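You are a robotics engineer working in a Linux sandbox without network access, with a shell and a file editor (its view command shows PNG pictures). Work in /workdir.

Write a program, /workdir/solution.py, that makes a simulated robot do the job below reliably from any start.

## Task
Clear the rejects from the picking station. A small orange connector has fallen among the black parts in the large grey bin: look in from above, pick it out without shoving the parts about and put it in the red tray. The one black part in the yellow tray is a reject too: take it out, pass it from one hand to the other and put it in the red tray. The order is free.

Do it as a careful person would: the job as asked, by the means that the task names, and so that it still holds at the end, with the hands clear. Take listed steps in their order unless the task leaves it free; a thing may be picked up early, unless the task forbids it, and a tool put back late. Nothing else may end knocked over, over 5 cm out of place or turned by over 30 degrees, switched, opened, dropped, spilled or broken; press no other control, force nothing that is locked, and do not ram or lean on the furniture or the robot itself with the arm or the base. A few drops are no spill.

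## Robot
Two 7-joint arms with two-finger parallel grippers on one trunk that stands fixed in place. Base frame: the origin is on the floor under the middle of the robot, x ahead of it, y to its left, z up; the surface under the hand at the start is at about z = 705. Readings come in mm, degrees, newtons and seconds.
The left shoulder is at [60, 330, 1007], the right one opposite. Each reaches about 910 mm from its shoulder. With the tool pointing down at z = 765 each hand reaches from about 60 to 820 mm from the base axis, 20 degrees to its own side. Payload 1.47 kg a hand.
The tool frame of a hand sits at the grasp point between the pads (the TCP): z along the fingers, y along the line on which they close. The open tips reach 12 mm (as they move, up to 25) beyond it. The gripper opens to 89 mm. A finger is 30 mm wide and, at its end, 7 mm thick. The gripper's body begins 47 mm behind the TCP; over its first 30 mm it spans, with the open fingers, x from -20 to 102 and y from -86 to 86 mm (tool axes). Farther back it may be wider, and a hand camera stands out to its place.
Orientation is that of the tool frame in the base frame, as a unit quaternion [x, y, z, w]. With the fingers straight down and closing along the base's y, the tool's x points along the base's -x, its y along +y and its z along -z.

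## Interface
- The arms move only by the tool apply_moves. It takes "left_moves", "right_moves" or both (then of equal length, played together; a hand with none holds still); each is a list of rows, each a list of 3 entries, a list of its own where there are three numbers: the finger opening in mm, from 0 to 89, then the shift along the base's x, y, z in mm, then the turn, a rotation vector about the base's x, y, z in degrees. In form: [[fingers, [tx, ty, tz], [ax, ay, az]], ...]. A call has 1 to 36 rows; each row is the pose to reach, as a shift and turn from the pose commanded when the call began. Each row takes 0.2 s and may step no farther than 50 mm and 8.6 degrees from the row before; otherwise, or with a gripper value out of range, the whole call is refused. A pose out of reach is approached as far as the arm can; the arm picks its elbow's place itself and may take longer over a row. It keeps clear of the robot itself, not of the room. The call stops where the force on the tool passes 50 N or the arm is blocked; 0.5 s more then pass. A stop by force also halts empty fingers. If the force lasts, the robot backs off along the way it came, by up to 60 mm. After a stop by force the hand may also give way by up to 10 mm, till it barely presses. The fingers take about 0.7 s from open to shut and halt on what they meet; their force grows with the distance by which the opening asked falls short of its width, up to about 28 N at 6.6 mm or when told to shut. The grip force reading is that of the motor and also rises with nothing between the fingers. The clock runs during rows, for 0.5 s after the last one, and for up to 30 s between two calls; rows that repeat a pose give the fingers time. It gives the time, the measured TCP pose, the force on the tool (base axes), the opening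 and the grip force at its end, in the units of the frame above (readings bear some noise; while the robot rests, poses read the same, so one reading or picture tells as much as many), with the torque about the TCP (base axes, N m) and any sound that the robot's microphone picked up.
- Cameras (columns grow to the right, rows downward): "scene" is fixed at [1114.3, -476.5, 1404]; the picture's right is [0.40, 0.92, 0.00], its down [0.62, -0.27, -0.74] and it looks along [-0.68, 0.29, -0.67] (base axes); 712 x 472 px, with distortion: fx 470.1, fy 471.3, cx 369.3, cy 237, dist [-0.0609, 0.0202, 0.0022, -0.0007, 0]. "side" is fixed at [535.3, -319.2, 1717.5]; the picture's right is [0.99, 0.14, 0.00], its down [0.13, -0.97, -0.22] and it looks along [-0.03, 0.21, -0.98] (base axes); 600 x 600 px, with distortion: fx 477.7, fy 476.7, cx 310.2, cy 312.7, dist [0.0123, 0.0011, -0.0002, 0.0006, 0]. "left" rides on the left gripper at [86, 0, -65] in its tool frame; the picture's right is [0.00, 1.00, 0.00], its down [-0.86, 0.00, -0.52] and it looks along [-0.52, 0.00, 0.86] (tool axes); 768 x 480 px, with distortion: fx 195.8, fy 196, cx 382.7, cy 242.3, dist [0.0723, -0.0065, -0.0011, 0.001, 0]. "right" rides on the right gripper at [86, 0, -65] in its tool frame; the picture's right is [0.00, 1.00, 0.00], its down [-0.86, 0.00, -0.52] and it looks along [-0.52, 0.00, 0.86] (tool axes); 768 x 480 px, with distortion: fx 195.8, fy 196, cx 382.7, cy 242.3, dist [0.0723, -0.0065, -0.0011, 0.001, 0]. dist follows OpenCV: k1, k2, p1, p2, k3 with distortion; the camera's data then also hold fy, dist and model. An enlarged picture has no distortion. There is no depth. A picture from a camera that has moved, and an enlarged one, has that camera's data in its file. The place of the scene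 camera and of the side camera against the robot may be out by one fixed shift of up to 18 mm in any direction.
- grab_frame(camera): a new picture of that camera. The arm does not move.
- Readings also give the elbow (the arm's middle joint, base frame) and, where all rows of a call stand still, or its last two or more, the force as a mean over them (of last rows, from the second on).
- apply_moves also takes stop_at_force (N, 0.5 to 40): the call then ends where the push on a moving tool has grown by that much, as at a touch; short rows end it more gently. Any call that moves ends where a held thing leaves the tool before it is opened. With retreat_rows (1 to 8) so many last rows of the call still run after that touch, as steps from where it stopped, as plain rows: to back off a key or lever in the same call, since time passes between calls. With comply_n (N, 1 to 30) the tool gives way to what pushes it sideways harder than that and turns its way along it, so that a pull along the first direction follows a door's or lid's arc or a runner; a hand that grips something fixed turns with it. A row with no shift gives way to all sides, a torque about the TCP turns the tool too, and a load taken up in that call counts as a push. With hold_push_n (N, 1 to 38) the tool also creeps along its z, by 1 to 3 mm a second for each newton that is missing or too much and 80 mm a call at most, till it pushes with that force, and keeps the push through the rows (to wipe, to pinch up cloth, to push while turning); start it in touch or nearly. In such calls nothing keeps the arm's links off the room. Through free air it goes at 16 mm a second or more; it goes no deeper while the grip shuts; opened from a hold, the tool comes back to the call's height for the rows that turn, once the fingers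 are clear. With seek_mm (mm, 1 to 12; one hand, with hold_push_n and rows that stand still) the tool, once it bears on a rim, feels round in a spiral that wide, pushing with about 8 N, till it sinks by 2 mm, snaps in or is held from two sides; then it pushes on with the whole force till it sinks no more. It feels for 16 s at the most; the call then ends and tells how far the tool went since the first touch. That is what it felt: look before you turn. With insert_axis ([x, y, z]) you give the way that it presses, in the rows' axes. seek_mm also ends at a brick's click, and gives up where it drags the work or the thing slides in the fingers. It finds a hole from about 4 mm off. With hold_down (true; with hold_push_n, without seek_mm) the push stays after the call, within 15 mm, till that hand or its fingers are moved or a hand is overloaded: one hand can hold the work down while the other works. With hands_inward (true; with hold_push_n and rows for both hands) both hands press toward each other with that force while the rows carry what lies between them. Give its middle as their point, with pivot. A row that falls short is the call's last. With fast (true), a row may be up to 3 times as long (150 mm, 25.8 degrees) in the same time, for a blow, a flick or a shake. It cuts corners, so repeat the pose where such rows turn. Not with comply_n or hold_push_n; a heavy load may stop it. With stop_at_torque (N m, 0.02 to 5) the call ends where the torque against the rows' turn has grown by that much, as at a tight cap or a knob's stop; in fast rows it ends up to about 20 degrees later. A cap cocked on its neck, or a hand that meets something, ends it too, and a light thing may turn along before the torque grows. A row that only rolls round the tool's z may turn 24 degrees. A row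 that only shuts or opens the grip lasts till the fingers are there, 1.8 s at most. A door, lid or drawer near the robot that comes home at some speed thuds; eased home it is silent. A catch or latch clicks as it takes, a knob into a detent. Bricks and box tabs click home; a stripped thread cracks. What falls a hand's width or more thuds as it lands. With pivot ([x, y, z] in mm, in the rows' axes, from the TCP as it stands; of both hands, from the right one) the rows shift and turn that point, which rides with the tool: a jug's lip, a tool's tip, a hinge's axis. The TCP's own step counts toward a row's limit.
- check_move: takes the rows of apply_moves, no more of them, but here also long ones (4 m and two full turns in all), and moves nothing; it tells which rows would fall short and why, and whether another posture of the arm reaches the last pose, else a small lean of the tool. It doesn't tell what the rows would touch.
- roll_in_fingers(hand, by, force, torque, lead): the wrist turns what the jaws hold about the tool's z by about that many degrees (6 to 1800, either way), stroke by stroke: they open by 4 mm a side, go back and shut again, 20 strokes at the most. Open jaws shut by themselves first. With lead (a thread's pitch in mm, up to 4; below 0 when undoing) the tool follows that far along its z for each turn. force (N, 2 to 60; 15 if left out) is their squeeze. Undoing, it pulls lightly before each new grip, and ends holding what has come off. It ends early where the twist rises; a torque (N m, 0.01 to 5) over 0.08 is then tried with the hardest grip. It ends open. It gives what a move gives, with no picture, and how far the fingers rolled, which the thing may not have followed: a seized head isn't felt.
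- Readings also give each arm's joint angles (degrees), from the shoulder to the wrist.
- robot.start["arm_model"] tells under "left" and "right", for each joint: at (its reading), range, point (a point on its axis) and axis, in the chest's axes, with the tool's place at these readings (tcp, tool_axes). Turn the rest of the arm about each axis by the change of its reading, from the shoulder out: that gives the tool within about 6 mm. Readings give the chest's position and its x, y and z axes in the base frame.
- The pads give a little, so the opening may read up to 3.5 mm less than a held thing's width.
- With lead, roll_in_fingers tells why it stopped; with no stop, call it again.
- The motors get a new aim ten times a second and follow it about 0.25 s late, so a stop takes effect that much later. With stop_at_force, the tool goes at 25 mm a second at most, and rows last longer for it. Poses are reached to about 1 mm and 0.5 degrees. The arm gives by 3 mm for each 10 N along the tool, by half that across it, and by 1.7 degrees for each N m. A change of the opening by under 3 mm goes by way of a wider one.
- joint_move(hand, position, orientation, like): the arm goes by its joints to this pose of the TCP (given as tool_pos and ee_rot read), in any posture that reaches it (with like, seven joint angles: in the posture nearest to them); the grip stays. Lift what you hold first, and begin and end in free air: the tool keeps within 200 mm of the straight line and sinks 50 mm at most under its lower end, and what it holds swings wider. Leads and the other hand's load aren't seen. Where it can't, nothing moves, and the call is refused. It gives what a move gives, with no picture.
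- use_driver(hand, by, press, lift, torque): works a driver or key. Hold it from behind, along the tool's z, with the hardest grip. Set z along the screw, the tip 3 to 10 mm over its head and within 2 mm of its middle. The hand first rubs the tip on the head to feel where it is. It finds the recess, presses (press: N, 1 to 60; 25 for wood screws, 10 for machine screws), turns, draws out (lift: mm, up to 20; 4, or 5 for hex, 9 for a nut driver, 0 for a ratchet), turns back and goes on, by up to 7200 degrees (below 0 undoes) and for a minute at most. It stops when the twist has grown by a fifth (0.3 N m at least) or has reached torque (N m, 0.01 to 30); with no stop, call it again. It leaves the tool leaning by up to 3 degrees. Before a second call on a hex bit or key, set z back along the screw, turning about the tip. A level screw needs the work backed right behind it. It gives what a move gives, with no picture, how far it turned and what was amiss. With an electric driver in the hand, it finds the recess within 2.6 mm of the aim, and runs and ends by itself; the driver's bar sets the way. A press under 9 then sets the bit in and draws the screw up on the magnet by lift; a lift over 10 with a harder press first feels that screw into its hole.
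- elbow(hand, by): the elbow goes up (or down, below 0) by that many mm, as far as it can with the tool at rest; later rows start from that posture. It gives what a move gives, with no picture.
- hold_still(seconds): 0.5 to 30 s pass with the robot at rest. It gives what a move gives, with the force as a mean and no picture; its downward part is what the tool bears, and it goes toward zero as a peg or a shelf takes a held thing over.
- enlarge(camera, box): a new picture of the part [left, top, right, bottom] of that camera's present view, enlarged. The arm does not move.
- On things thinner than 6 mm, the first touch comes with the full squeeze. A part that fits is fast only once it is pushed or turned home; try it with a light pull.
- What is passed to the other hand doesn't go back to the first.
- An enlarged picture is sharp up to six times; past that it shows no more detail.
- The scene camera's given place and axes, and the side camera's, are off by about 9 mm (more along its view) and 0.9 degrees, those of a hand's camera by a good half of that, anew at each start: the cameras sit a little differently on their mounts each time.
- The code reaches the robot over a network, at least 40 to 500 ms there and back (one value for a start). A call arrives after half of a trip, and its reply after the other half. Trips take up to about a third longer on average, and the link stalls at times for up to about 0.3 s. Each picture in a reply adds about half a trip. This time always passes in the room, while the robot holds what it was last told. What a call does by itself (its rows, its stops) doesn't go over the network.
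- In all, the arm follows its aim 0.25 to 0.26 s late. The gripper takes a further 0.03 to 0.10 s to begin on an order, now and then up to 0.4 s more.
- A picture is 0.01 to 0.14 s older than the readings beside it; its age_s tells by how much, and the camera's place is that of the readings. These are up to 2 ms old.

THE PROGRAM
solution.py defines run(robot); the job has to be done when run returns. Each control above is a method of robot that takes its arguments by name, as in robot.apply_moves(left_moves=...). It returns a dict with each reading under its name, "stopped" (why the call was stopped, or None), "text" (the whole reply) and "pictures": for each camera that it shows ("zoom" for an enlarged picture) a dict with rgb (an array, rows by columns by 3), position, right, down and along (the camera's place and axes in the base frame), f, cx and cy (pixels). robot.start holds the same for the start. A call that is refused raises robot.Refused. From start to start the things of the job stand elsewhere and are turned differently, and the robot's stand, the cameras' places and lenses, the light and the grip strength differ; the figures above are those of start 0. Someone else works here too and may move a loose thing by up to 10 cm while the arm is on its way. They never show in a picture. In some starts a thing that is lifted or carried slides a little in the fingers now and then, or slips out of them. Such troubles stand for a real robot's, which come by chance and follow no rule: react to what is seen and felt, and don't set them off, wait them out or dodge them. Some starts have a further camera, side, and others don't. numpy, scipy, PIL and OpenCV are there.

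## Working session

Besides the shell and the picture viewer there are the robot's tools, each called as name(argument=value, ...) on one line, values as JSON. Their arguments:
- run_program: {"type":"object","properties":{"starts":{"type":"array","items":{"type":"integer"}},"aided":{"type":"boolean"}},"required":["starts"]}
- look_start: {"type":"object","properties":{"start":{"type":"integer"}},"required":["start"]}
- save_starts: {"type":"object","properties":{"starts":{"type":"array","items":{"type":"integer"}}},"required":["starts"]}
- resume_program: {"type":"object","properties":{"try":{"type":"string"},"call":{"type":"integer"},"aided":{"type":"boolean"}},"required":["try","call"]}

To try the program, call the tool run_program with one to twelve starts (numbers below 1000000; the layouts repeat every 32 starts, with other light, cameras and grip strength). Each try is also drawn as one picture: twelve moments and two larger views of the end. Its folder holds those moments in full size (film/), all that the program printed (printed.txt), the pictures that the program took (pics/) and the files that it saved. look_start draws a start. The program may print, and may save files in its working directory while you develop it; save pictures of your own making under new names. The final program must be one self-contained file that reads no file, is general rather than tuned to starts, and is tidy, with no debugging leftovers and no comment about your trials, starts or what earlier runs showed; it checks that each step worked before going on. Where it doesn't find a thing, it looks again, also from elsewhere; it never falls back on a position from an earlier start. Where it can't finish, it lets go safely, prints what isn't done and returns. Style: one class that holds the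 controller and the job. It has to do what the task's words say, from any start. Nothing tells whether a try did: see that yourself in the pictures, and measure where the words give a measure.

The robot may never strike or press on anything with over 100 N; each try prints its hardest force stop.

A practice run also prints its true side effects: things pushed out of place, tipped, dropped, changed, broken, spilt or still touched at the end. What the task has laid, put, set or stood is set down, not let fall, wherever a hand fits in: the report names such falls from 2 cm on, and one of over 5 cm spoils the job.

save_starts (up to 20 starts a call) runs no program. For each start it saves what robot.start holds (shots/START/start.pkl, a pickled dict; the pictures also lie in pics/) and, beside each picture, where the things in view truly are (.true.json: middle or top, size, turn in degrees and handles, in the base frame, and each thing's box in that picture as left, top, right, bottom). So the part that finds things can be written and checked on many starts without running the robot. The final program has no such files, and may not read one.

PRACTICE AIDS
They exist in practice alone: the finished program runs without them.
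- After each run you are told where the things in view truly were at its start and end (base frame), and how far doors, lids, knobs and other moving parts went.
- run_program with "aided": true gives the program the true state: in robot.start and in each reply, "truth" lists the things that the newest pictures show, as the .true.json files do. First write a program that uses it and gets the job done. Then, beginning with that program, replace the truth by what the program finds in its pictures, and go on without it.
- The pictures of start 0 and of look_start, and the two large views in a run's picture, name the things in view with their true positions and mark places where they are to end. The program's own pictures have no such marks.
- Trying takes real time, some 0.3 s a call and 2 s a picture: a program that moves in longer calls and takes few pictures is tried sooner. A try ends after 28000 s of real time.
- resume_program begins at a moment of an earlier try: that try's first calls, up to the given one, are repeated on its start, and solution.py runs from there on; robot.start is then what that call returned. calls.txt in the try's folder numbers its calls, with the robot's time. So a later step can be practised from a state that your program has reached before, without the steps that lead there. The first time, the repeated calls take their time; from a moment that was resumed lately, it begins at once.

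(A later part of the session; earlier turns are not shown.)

```bash
cd /workdir && wc -l core.py && sed -n 1,520p core.py
```

```text
1007 core.py
"""Clear the rejects from the picking station.

Lengths are in mm, angles in degrees, forces in N. Poses are 4 x 4 matrices in the base frame.
"""
import itertools
from types import SimpleNamespace

import cv2
import numpy as np
from scipy.ndimage import map_coordinates
from scipy.optimize import least_squares, minimize
from scipy.spatial.transform import Rotation

X, Y, Z = np.eye(3)

# The robot.
OPEN, SHUT = 89.0, 0.0
CAMERA_PLACE = np.array([86.0, 0.0, -65.0])
CAMERA_AXES = np.array([[0, 1, 0], [-0.856, 0, -0.5171], [-0.5171, 0, 0.856]])
UPPER_ARM, FOREARM, WRIST_OFFSET, WRIST_TO_TCP = 297.7, 351.2, 76.0, 247.0
MAX_REACH, MAX_ROLL = 643.0, 145.0

# Sizes of the things at the station.
TABLE = 705.0
TRAY_HALF, TRAY_HEIGHT, TRAY_WALL, TRAY_FLOOR = 80.0, 35.0, 3.5, 4.0
BIN_HALF, BIN_LENGTH, BIN_HEIGHT = 273.0, 600.0, 240.0
HEAP = (150.0, 0.0, 100.0)
CONNECTOR_WIDTH, FLANGE_WIDTH, RIB_WIDTH = 30.0, 60.0, 6.0
HUES = {"red": (-15, 7.5), "connector": (7.5, 29), "yellow": (31, 66), "blue": (-160, -115)}

# Where each hand waits, and the side that its camera is on there.
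PARK = {"left": ((380, 200, 1020), (0.5, -1, 0)), "right": ((380, -460, 1020), (1, 0, 0))}
OTHER = {"left": "right", "right": "left"}
HOVER = 55.0
REJECTS = ("connector", "part")
ROUNDS = 10


class RejectClearer:
    """The controller and the job. A step that goes wrong raises RuntimeError and is tried anew."""

    def __init__(self, robot):
        self.robot = robot
        self.state = dict(robot.start)
        self.opening = {"left": OPEN, "right": OPEN}
        self.mount = {"left": np.zeros(3), "right": np.zeros(3)}
        self.held = {"left": None, "right": None}
        self.shapes = {kind: self.shape(kind) for kind in ("part", *HUES)}
        self.bin = None
        self.trays = {}
        self.last_seen = {}
        self.failed_grasps = []
        self.passed = False
        self.delivered = []

    def note(self, *a):
        pass

    # ---------------------------------------------------------------- geometry

    @staticmethod
    def unit(vector):
        return vector / max(np.linalg.norm(vector), 1e-9)

    @staticmethod
    def pose(place=(0, 0, 0), turn=(0, 0, 0)):
        """The pose with this origin and rotation vector."""
        pose = np.eye(4)
        pose[:3, :3] = Rotation.from_rotvec(np.array(turn, float), degrees=True).as_matrix()
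        pose[:3, 3] = place
        return pose

    def aimed(self, place, along, camera_side):
        """The tool pose whose fingers point along one direction, with the camera toward another."""
        pose, along = self.pose(place), self.unit(np.array(along, float))
        across = self.unit(np.cross(along, camera_side))
        pose[:3, :3] = np.c_[np.cross(across, along), across, along]
        return pose

    @staticmethod
    def apply(pose, points):
        return np.asarray(points, float) @ pose[:3, :3].T + pose[:3, 3]

    @staticmethod
    def gap(a, b):
        """The distance and the angle between two poses."""
        turn = Rotation.from_matrix(a[:3, :3].T @ b[:3, :3]).magnitude()
        return np.linalg.norm(a[:3, 3] - b[:3, 3]), np.degrees(turn)

    @staticmethod
    def grid(*axes):
        return np.array(list(itertools.product(*axes)), float)

    def shape(self, kind):
        """Points whose convex hull is the thing.

        The origin is the middle of the connector's orange body (x along it), of the part's flange
        (z toward its rib) or of a tray's underside.
        """
        def ring(radius, height, count):
            angles = np.linspace(0, 2 * np.pi, count, endpoint=False)
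            return np.c_[radius * np.cos(angles), radius * np.sin(angles), np.full(count, height)]

        if kind == "part":
            return np.r_[ring(29.5, 3.5, 32), ring(30.3, 0, 32), ring(29.5, -3.5, 32),
                         ring(21, -26, 24), self.grid((-23, 23), (-3, 3), (14,))]
        if kind == "connector":
            ball = [self.unit(v) for v in self.grid(*[(-1, 0, 1)] * 3) if v.any()]
            corners = self.grid((-25, 25), (-10, 10), (-10, 10))
            return (corners[:, None] + 5 * np.array(ball)).reshape(-1, 3)
        long, short = (100 if kind == "blue" else TRAY_HALF) - 10, TRAY_HALF - 10
        corners = self.grid((-long, long), (-short, short), (0, TRAY_HEIGHT))
        return (corners[:, None] + ring(10, 0, 16)).reshape(-1, 3)

    def bulk(self, kind):
        """Balls (x, y, z, radius) round the thing; the connector's dark end may be on either side."""
        if kind == "part":
            return np.pad(self.shapes[kind][::2], ((0, 0), (0, 1)), constant_values=1)
        return self.grid(np.linspace(-50, 50, 9), (-10, 10), (-10, 10), (5,))

    # ---------------------------------------------------------------- reach and clearance

    @staticmethod
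    def tip(opening):
        """How far the finger tips reach beyond the TCP."""
        return float(np.interp(opening, (0, 30, 45, 60, 75, 89), (25, 24.3, 23, 20.7, 17, 12)))

    def posture(self, hand, tool):
        """The elbow-up arm at a tool pose: its stretch, wrist roll (joint 7), elbow and wrist."""
        model = self.robot.start["arm_model"][hand]
        shoulder = np.add(model["point"][0], self.robot.start["chest position"])
        along, hub = tool[:3, 2], self.apply(tool, -WRIST_TO_TCP * Z)
        forearm = hub - shoulder - 300 * Z
        for _ in range(4):
            outward = self.unit(forearm - along * (forearm @ along))
            wrist = hub - WRIST_OFFSET * outward
            stretch, line = np.linalg.norm(wrist - shoulder), self.unit(wrist - shoulder)
            foot = (stretch ** 2 + UPPER_ARM ** 2 - FOREARM ** 2) / (2 * stretch)
            up = self.unit(Z - line * line[2])
            elbow = shoulder + foot * line + np.sqrt(max(UPPER_ARM ** 2 - foot ** 2, 0)) * up
            forearm = wrist - elbow - 77.5 * up
        roll = np.degrees(np.arctan2(np.cross(outward, tool[:3, 0]) @ along, outward @ tool[:3, 0]))
        return SimpleNamespace(stretch=stretch, roll=roll, elbow=elbow, wrist=wrist)

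    def hand_balls(self, hand, opening):
        """Balls (x, y, z, radius) in the tool frame that cover the hand and what it holds."""
        tip, half = self.tip(opening), opening / 2
        side = np.r_[self.grid((-11.5, 0, 11.5), (half + 3.5,), tip - np.arange(3.5, 40, 8), (3.5,)),
                     self.grid((0,), (half + 6,), (tip - 20, tip - 30), (6,)),
                     [[0, half + 12, tip - 54, 16], [0, half + 27, -60, 16], [0, 58, -85, 16],
                      [0, 25, -68, 22], [0, 15, -100, 36]]]
        middle = [[0, 0, -68, 22], [-42, 0, -92, 24], [-42, 0, -118, 24], [92, 0, -76, 28],
                  [65, 0, -115, 15], *([0, 0, -depth, 43] for depth in (140, 180, 220, 255))]
        balls = np.r_[side, side * [1, -1, 1, 1], middle]
        if self.held[hand]:
            load = self.bulk(self.held[hand].kind)
            balls = np.r_[balls, np.c_[self.apply(self.held[hand].pose, load[:, :3]), load[:, 3]]]
        return balls

    def obstacles(self):
        """Boxes (base-to-box transform, low corner, high corner): bin, frame posts, tray walls."""
        boxes = []
        if self.bin is not None:
            top, half, inverse = BIN_HEIGHT + 6, BIN_HALF, np.linalg.inv(self.bin)
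            boxes += [(inverse, low, high) for low, high in (
                ((-14, -half - 18, 0), (18, half + 18, top)),
                ((0, half - 32, 0), (BIN_LENGTH, half + 18, top)),
                ((0, -half - 18, 0), (BIN_LENGTH, 32 - half, top)),
                ((-142, half + 88, 0), (BIN_LENGTH, half + 900, 1500)),
                ((-218, half + 92, 0), (0, half + 500, 80)),
                ((70, -half - 230, 0), (400, -half - 105, 1500)))]
        for colour, tray in self.trays.items():
            outer, inverse = self.shapes[colour].max(0), np.linalg.inv(tray)
            for axis, sign in itertools.product((0, 1), (-1, 1)):
                low, high = outer * [-1, -1, 0], outer.copy()
                low[axis], high[axis] = sorted(sign * (outer[axis] - np.array([0, TRAY_WALL])))
                boxes.append((inverse, low, high))
        return boxes

    def clearance(self, hand, tools, opening, litter=()):
        """The least room that the hand, its load and the forearm have at these tool poses."""
        local, balls = self.hand_balls(hand, opening), []
        for tool in tools:
            arm = self.posture(hand, tool)
            if arm.stretch > MAX_REACH:
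                return MAX_REACH - arm.stretch - 50
            balls += [np.c_[self.apply(tool, local[:, :3]), local[:, 3]],
                      np.c_[np.linspace(arm.wrist, arm.elbow, 6), np.full(6, 50)]]
        centres, radii = np.concatenate(balls)[:, :3], np.concatenate(balls)[:, 3]
        room = (centres[:, 2] - radii - TABLE)[radii > 14].min()
        for inverse, low, high in self.obstacles():
            inside = self.apply(inverse, centres)
            beyond = np.maximum(low - inside, inside - high)
            distance = np.linalg.norm(np.maximum(beyond, 0), axis=1) + np.minimum(beyond.max(1), 0)
            room = min(room, (distance - radii).min())
        if len(litter):
            room = min(room, (np.linalg.norm(centres[:, None] - litter, axis=2) - radii[:, None]).min())
        return room

    def strain(self, hand, tool):
        """A cost for poses near the arm's limits."""
        arm = self.posture(hand, tool)
        return (abs(arm.roll) / 40 + max(abs(arm.roll) - MAX_ROLL, 0) * 10
                + max(arm.stretch - MAX_REACH + 12, 0) / 2)

    def in_bin(self, point):
        x, y, _ = self.apply(np.linalg.inv(self.bin), point)
        return 0 < x < BIN_LENGTH and abs(y) < BIN_HALF

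    def on_table(self, point):
        """Tell whether a point lies over the free table in front of the bin, away from the frame and the devices."""
        x, y, _ = self.apply(np.linalg.inv(self.bin), point)
        return -500 < x < 0 and -BIN_HALF - 70 < y < BIN_HALF + (260 if x < -240 else 80)

    def tray_under(self, point):
        """The colour of the tray that a point lies in or over, or None."""
        for colour, tray in self.trays.items():
            if np.all(np.abs(self.apply(np.linalg.inv(tray), point)[:2]) < self.shapes[colour].max(0)[:2]):
                return colour
        return None

    # ---------------------------------------------------------------- motion

    def call(self, control, **arguments):
        try:
            reply = getattr(self.robot, control)(**arguments)
        except self.robot.Refused as refusal:
            raise RuntimeError(f"{control} was refused: {refusal}") from refusal
        self.state.update(reply)
        return reply

    def tool(self, hand):
        turn = Rotation.from_quat(self.state[hand + "_ee_rot"]).as_rotvec(degrees=True)
        return self.pose(self.state[hand + "_tool_pos"], turn)

    def width(self, hand):
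        return self.state[hand + "_grip_width"]

    def path(self, hand, start, goal, step):
        """Poses from start to goal, eased at both ends, rolling the wrist the way that it can go."""
        axis = np.cross(start[:3, 2], goal[:3, 2])
        swing = self.unit(axis) * np.degrees(np.arctan2(np.linalg.norm(axis), start[:3, 2] @ goal[:3, 2]))
        rest = (self.pose(turn=swing) @ start)[:3, :3].T @ goal[:3, :3]
        roll = np.degrees(np.arctan2(rest[1, 0], rest[0, 0]))
        wanted = self.posture(hand, goal).roll - self.posture(hand, start).roll
        if np.allclose(start, self.tool(hand)):
            wanted = self.posture(hand, goal).roll - self.wrist_roll(hand)
        roll += 360 * round((wanted - roll) / 360)
        shift = goal[:3, 3] - start[:3, 3]
        count = max(np.linalg.norm(shift) / step, np.hypot(roll, np.linalg.norm(swing)) / 8, 1)
        speeds = np.r_[0.3, 0.7, np.ones(max(int(np.ceil(count)) - 2, 0)), 0.7, 0.3]
        poses = []
        for share in np.cumsum(speeds) / speeds.sum():
            pose = self.pose(turn=swing * share) @ start @ self.pose(turn=roll * share * Z)
            pose[:3, 3] = start[:3, 3] + shift * share
            poses.append(pose)
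        return poses

    def route(self, hand, stations, step):
        return [pose for a, b in zip(stations, stations[1:]) for pose in self.path(hand, a, b, step)]

    def wrist_roll(self, hand):
        """The reading of joint 7, counted about the tool's z."""
        model = self.robot.start["arm_model"][hand]
        return self.state[hand + "_joint angles"][6] * np.sign(np.dot(model["axis"][6], model["tool_axes"][2]))

    def rows(self, hand, origin, poses):
        turns = [Rotation.from_matrix(pose[:3, :3] @ origin[:3, :3].T) for pose in poses]
        return {hand + "_moves": [[self.opening[hand], (pose - origin)[:3, 3].tolist(),
                                   turn.as_rotvec(degrees=True).tolist()] for pose, turn in zip(poses, turns)]}

    def move(self, hand, goal, step=35.0, touch=None, via=()):
        """Go to a pose in straight lines. With touch, stop at that force and tell whether it came."""
        origin = self.tool(hand)
        poses = self.route(hand, [origin, *via, goal], step) + [goal] * 2
        options = {"stop_at_force": touch} if touch else {}
        while poses:
            count = 36 if max(self.gap(origin, pose)[1] for pose in poses) < 150 else 20
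            leg, poses = poses[:count], poses[count:]
            stopped = self.call("apply_moves", **self.rows(hand, origin, leg), **options)["stopped"]
            self.check_loads()
            if stopped and touch:
                return True
            if stopped:
                raise RuntimeError(f"the {hand} arm was stopped: {stopped}")
            origin = leg[-1]
        distance, angle = self.gap(self.tool(hand), goal)
        if distance > 8 or angle > 4:
            raise RuntimeError(f"the {hand} hand fell short by {distance:.0f} mm and {angle:.0f} degrees")
        return False

    def grip(self, hand, opening):
        self.opening[hand] = float(np.clip(opening, SHUT, OPEN))
        self.call("apply_moves", **self.rows(hand, np.eye(4), [np.eye(4)] * 3))
        return self.width(hand)

    def check_loads(self):
        for hand, load in self.held.items():
            if load is None:
                continue
            self.last_seen[load.kind] = (self.tool(hand) @ load.pose)[:3, 3]
            if self.width(hand) < load.width / 2:
                self.held[hand] = None
                raise RuntimeError(f"the {load.kind} slipped out of the {hand} hand")

    def over_bin(self, point, sideways=0.0):
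        """A tool pose above the rim from which the hand camera looks straight down near the point."""
        x, y, _ = self.apply(np.linalg.inv(self.bin), point)
        place = [np.clip(x - 75, 40, 90), np.clip(y + sideways, 90 - BIN_HALF, BIN_HALF - 90), BIN_HEIGHT + 65]
        return self.bin @ self.aimed(place, [0.5, 0, -0.866], X)

    def travel(self, hand, goal):
        """Go to a pose by the shortest of a few routes that keeps clear of the bin and the posts."""
        start, opening = self.tool(hand), self.width(hand)

        def ways_out(tool):
            place = tool[:3, 3]
            if self.in_bin(place):
                x, y, _ = self.apply(np.linalg.inv(self.bin), place)
                high, front = (self.bin @ self.aimed([ahead, np.clip(y, 110 - BIN_HALF, BIN_HALF - 110), BIN_HEIGHT + 110],
                                                     [0.64, 0, -0.77], X) for ahead in (np.clip(x, 70, 135), -100))
                return [[], [tool @ self.pose(-120 * Z)], [tool @ self.pose(-120 * Z), front], [high], [high, front]]
            raised = self.pose(max(TABLE + BIN_HEIGHT + 110 - place[2], 0) * Z) @ tool
            back = self.pose(min(self.bin[0, 3] - 300 - place[0], 0) * X)
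            return [[], [self.pose(HOVER * Z) @ tool], [back @ self.pose(20 * Z) @ tool], [raised], [back @ raised]]

        routes = [[start, *out, *back[::-1], goal] for out in ways_out(start) for back in ways_out(goal)]
        routes.sort(key=lambda route: sum(self.gap(a, b)[0] + 30 for a, b in zip(route, route[1:])))
        rooms = []
        while len(rooms) < len(routes) and max(rooms, default=0) < 20:
            rooms.append(self.clearance(hand, self.route(hand, routes[len(rooms)], 20), opening))
        if max(rooms) < min(5, self.clearance(hand, [start, goal], opening) - 2):
            raise RuntimeError(f"the {hand} hand has no clear way")
        best = next(route for route, room in zip(routes, rooms) if room >= min(20, max(rooms) - 2))
        self.move(hand, goal, via=best[1:-1])

    def park(self, hand):
        pose = self.aimed(PARK[hand][0], -Z, PARK[hand][1])
        if self.gap(self.tool(hand), pose)[0] > 10:
            self.travel(hand, pose)

    # ---------------------------------------------------------------- pictures

    def develop(self, camera, picture):
        """A picture as a view: doubled in size, free of distortion and colour cast."""
        rgb = picture["rgb"].astype(np.float32) / 255
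        high, low = rgb.max(2), rgb.min(2)
        grey = rgb[(high > 0.2) & (high < 0.9) & (high - low < 0.3 * high)]
        if len(grey) > 1000:
            rgb /= np.median(grey / grey.mean(1, keepdims=True), axis=0)
        f, cx, cy = picture["f"], picture["cx"], picture["cy"]
        lens = np.array([[f, 0, cx], [0, picture.get("fy", f), cy], [0, 0, 1]])
        ideal = np.array([[2 * f, 0, 2 * cx], [0, 2 * f, 2 * cy], [0, 0, 1]])
        rows, columns = rgb.shape[:2]
        u, v = cv2.initUndistortRectifyMap(lens, np.array(picture.get("dist", np.zeros(5)), float), None,
                                           ideal, (2 * columns, 2 * rows), cv2.CV_32FC1)
        rgb = np.maximum(cv2.remap(rgb, u, v, cv2.INTER_CUBIC, borderMode=cv2.BORDER_REPLICATE), 0)
        hue, saturation, value = cv2.split(cv2.cvtColor(cv2.GaussianBlur(rgb, (0, 0), 1), cv2.COLOR_RGB2HSV))
        view = SimpleNamespace(
            camera=camera, hue=(hue + 180) % 360 - 180, saturation=saturation, value=value,
            f=2 * f, centre=ideal[:2, 2], axes=np.array([picture[k] for k in ("right", "down", "along")], float),
            place=np.array(picture["position"], float),
            clear=((u > 1) & (u < columns - 2) & (v > 1) & (v < rows - 2)).astype(np.uint8))
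        if camera in self.mount:
            view.tool = np.eye(4)
            view.tool[:3, :3] = view.axes.T @ CAMERA_AXES
            view.tool[:3, 3] = view.place - view.tool[:3, :3] @ CAMERA_PLACE
            view.place = view.place + self.mount[camera] @ view.axes
            self.mask_hand(view)
        return view

    def mask_hand(self, view):
        """Mark the pixels behind the camera's own fingers and what they hold as not clear."""
        half, tip = self.width(view.camera) / 2, self.tip(self.width(view.camera))
        pieces = [self.grid((-21, 21), (-55, 55), (-64, -45))]
        for sign in (-1, 1):
            pieces += [self.grid((-16, 16), sign * np.array([half - 1, half + 9]), (tip + 1, -40)),
                       self.grid((-10, 10), sign * np.array([half, half + 14]), (tip - 8, -40)),
                       self.grid((-18, 18), sign * np.array([half - 3, half + 45]), (tip - 42, -64))]
        load = self.held[view.camera]
        if load:
            pieces.append(self.apply(load.pose, self.bulk(load.kind)[:, :3] * 1.3))
        for piece in pieces:
            cv2.fillConvexPoly(view.clear, self.outline(view, self.apply(view.tool, piece)), 0)

    def snap(self, camera):
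        return self.call("grab_frame", camera=camera)["pictures"][camera]

    def look(self, camera):
        return self.develop(camera, self.snap(camera))

    @staticmethod
    def project(view, points):
        local = (points - view.place) @ view.axes.T
        return view.centre + view.f * local[..., :2] / np.maximum(local[..., 2:], 1)

    def outline(self, view, points):
        return cv2.convexHull(np.round(self.project(view, points)).astype(np.int32))

    @staticmethod
    def at_height(view, pixels, height):
        """Where the rays of these pixels meet a level plane."""
        pixels = np.atleast_2d(pixels)
        rays = np.c_[(pixels - view.centre) / view.f, np.ones(len(pixels))] @ view.axes
        return view.place + rays * ((height - view.place[2]) / np.minimum(rays[:, 2:], -1e-3))

    @staticmethod
    def sample(image, pixels, outside=np.nan):
        return map_coordinates(image, [pixels[..., 1], pixels[..., 0]], order=1, cval=outside, output=float)

    def calibrate(self, hand, pictures):
        """Find how the hand camera sits on its mount from the outline of the open fingers."""
        edges = [((11, 44.5, 11.5), (-11, 44.5, 11.5), Z, 12), ((-14.5, 44.5, 7.5), (-14.5, 44.5, -24), -X, 16),
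                 ((14.5, 51.5, 8.5), (14.5, 51.5, -24), Y, 16), ((14.5, 47, 11), (14.5, 50, 11), Z, 4)]
        self.mount[hand] = np.zeros(3)
        views = [self.develop(hand, picture) for picture in pictures]
        eye = SimpleNamespace(place=CAMERA_PLACE, axes=CAMERA_AXES, f=views[0].f, centre=views[0].centre)
        points, normals = [], []
        for (a, b, outward, count), mirror in itertools.product(edges, np.array([[1, 1, 1], [1, -1, 1]])):
            first, last, beside = self.project(eye, np.array([a, b, a + outward]) * mirror)
            normal = self.unit((last - first)[::-1] * [1, -1])
            points += list(np.linspace(a, b, count) * mirror)
            normals += [normal * np.sign(normal @ (beside - first))] * count
        points, normals = np.array(points), np.array(normals)
        images = [np.log(view.value + 0.03) for view in views]

        def contrast(shifts, spread):
            pixels = self.project(eye, points - (shifts @ CAMERA_AXES)[..., None, :])
            steps = [self.sample(image, pixels + spread * normals, 0) - self.sample(image, pixels - spread * normals, 0)
                     for image in images]
            return np.tanh(2.5 * np.array(steps)).mean(axis=(0, -1))

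        shifts = self.grid(range(-14, 15), range(-14, 15), range(-28, 29, 2))
        best = shifts[contrast(shifts, 4).argmax()]
        result = minimize(lambda shift: -contrast(shift, 2), best, method="Nelder-Mead",
                          options={"initial_simplex": best + np.r_[[np.zeros(3)], np.eye(3)], "xatol": 0.05})
        self.note("mount", hand, result.x, -result.fun)
        self.mount[hand] = result.x
        return -result.fun > 0.3

    # ---------------------------------------------------------------- finding things

    def find_bin(self, view):
        """Fit the bright bands of the bin's rim to a view from above; give the score and the pose."""
        across, along = np.linspace(40 - BIN_HALF, BIN_HALF - 40, 24), np.linspace(25, 95, 8)
        pairs = [[self.grid((inward,), across, (BIN_HEIGHT,)) for inward in pair] for pair in ((0, -11), (0, 11))]
        for side, pair in itertools.product((-1, 1), ((0, -11), (0, 15), (27, 15), (27, 40))):
            pairs.append([self.grid(along, (side * (BIN_HALF - inward),), (BIN_HEIGHT,)) for inward in pair])
        rim, image = np.concatenate(pairs, axis=1), np.where(view.clear, np.log(view.value + 0.03), np.nan)

        def contrast(places, yaw):
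            points = self.apply(self.pose(turn=yaw * Z), rim)[:, None] + places[:, None]
            bright, dark = self.sample(image, self.project(view, points))
            return np.nan_to_num(np.tanh(3 * (bright - dark))).mean(1)

        places = self.grid(range(600, 800, 4), range(-520, -60, 4), (TABLE,))
        scores = {yaw: contrast(places, yaw) for yaw in range(-8, 9, 2)}
        yaw = max(scores, key=lambda key: scores[key].max())
        best = np.r_[places[scores[yaw].argmax(), :2], yaw]
        result = minimize(lambda x: -contrast(np.array([[*x[:2], TABLE]]), x[2])[0], best, method="Nelder-Mead",
                          options={"initial_simplex": best + np.r_[[np.zeros(3)], np.diag([3, 3, 1])], "xatol": 0.1})
        self.note("bin", result.x, -result.fun)
        return -result.fun, self.pose([*result.x[:2], TABLE], result.x[2] * Z)

    def colour_mask(self, view, kind):
        if kind != "part":
            low, high = HUES[kind]
            return (view.hue > low) & (view.hue < high) & (view.saturation > 0.36) & (view.value > 0.12)
        grey = (view.saturation < 0.3) & (view.clear > 0)
        mask = (view.value < 0.38 * np.median(view.value[grey])) & ((view.saturation < 0.45) | (view.value < 0.08))
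        for colour, darkest_shade in (("yellow", 0.38), ("red", 0.2)):
            for blob in self.blobs(view, self.colour_mask(view, colour), 4000):
                hull = cv2.fillConvexPoly(np.zeros_like(view.clear), cv2.convexHull(blob), 1)
                dark = view.value < darkest_shade * np.median(view.value[hull > 0])
                mask |= (cv2.erode(hull, np.ones((7, 7))) > 0) & (dark | (view.saturation < 0.3))
        return mask

    @staticmethod
    def blobs(view, mask, least_area):
        """The outlines of the mask's patches, largest first."""
        mask = cv2.morphologyEx(mask.astype(np.uint8) & view.clear, cv2.MORPH_OPEN, np.ones((3, 3)))
        outlines = cv2.findContours(mask, cv2.RETR_EXTERNAL, cv2.CHAIN_APPROX_NONE)[0]
        return sorted((o for o in outlines if cv2.contourArea(o) > least_area), key=cv2.contourArea, reverse=True)

    def rim_pixels(self, view, blob):
        """The pixels of a patch's outline that lie on its convex hull and touch nothing that may hide it."""
        pixels = blob[::max(len(blob) // 150, 1), 0].astype(float)
        on_hull = self.beyond(cv2.convexHull(blob)[:, 0].astype(float), pixels) > -2
        free = self.sample(cv2.erode(view.clear, np.ones((9, 9))), pixels, 0) > 0.5
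        return pixels[on_hull & free]

    @staticmethod
    def sides(corners, pixels):
        """The outward normals of the corners' convex hull, and how far each pixel lies beyond each side."""
        hull = corners[cv2.convexHull(corners.astype(np.float32), returnPoints=False)[:, 0]]
        normals = (np.roll(hull, -1, axis=0) - hull)[:, ::-1] * [1, -1]
        normals /= np.maximum(np.linalg.norm(normals, axis=1, keepdims=True), 1e-9)
        return normals, pixels @ normals.T - (hull * normals).sum(1)

    def beyond(self, corners, pixels):
        return self.sides(corners, pixels)[1].max(1)

    def sharpen(self, view, pixels):
        """Move an outline in to where the colour is half as strong as just inside; it bleeds into dark ground."""
        normals, distances = self.sides(pixels, pixels)
        inward, depths = -normals[distances.argmax(1)], np.arange(-2, 14, 0.25)
        colour = self.sample(view.saturation * view.value, pixels[:, None] + depths[:, None] * inward[:, None], 0)
        risen = (colour[:, :-20] >= 0.5 * colour[:, 20:]) & (colour[:, 20:] > 0.25 * colour.max())
        return pixels + depths[risen.argmax(1), None] * inward

    def misfit(self, kind, pose, sightings):
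        """The distances in mm between the outlines seen and those of the thing at this pose."""
        points = self.apply(pose, self.shapes[kind])
        return np.concatenate([(self.beyond(self.project(view, points), pixels) + 0.5)
                               * ((pose[:3, 3] - view.place) @ view.axes[2]) / view.f for view, pixels in sightings])

    def fit(self, kind, guess, sightings, slack):
        """Fit a pose to outlines. slack is the expected error of the guess: shift, then turn."""
        def moved(change):
            pose = self.pose(turn=change[3:]) @ guess
```

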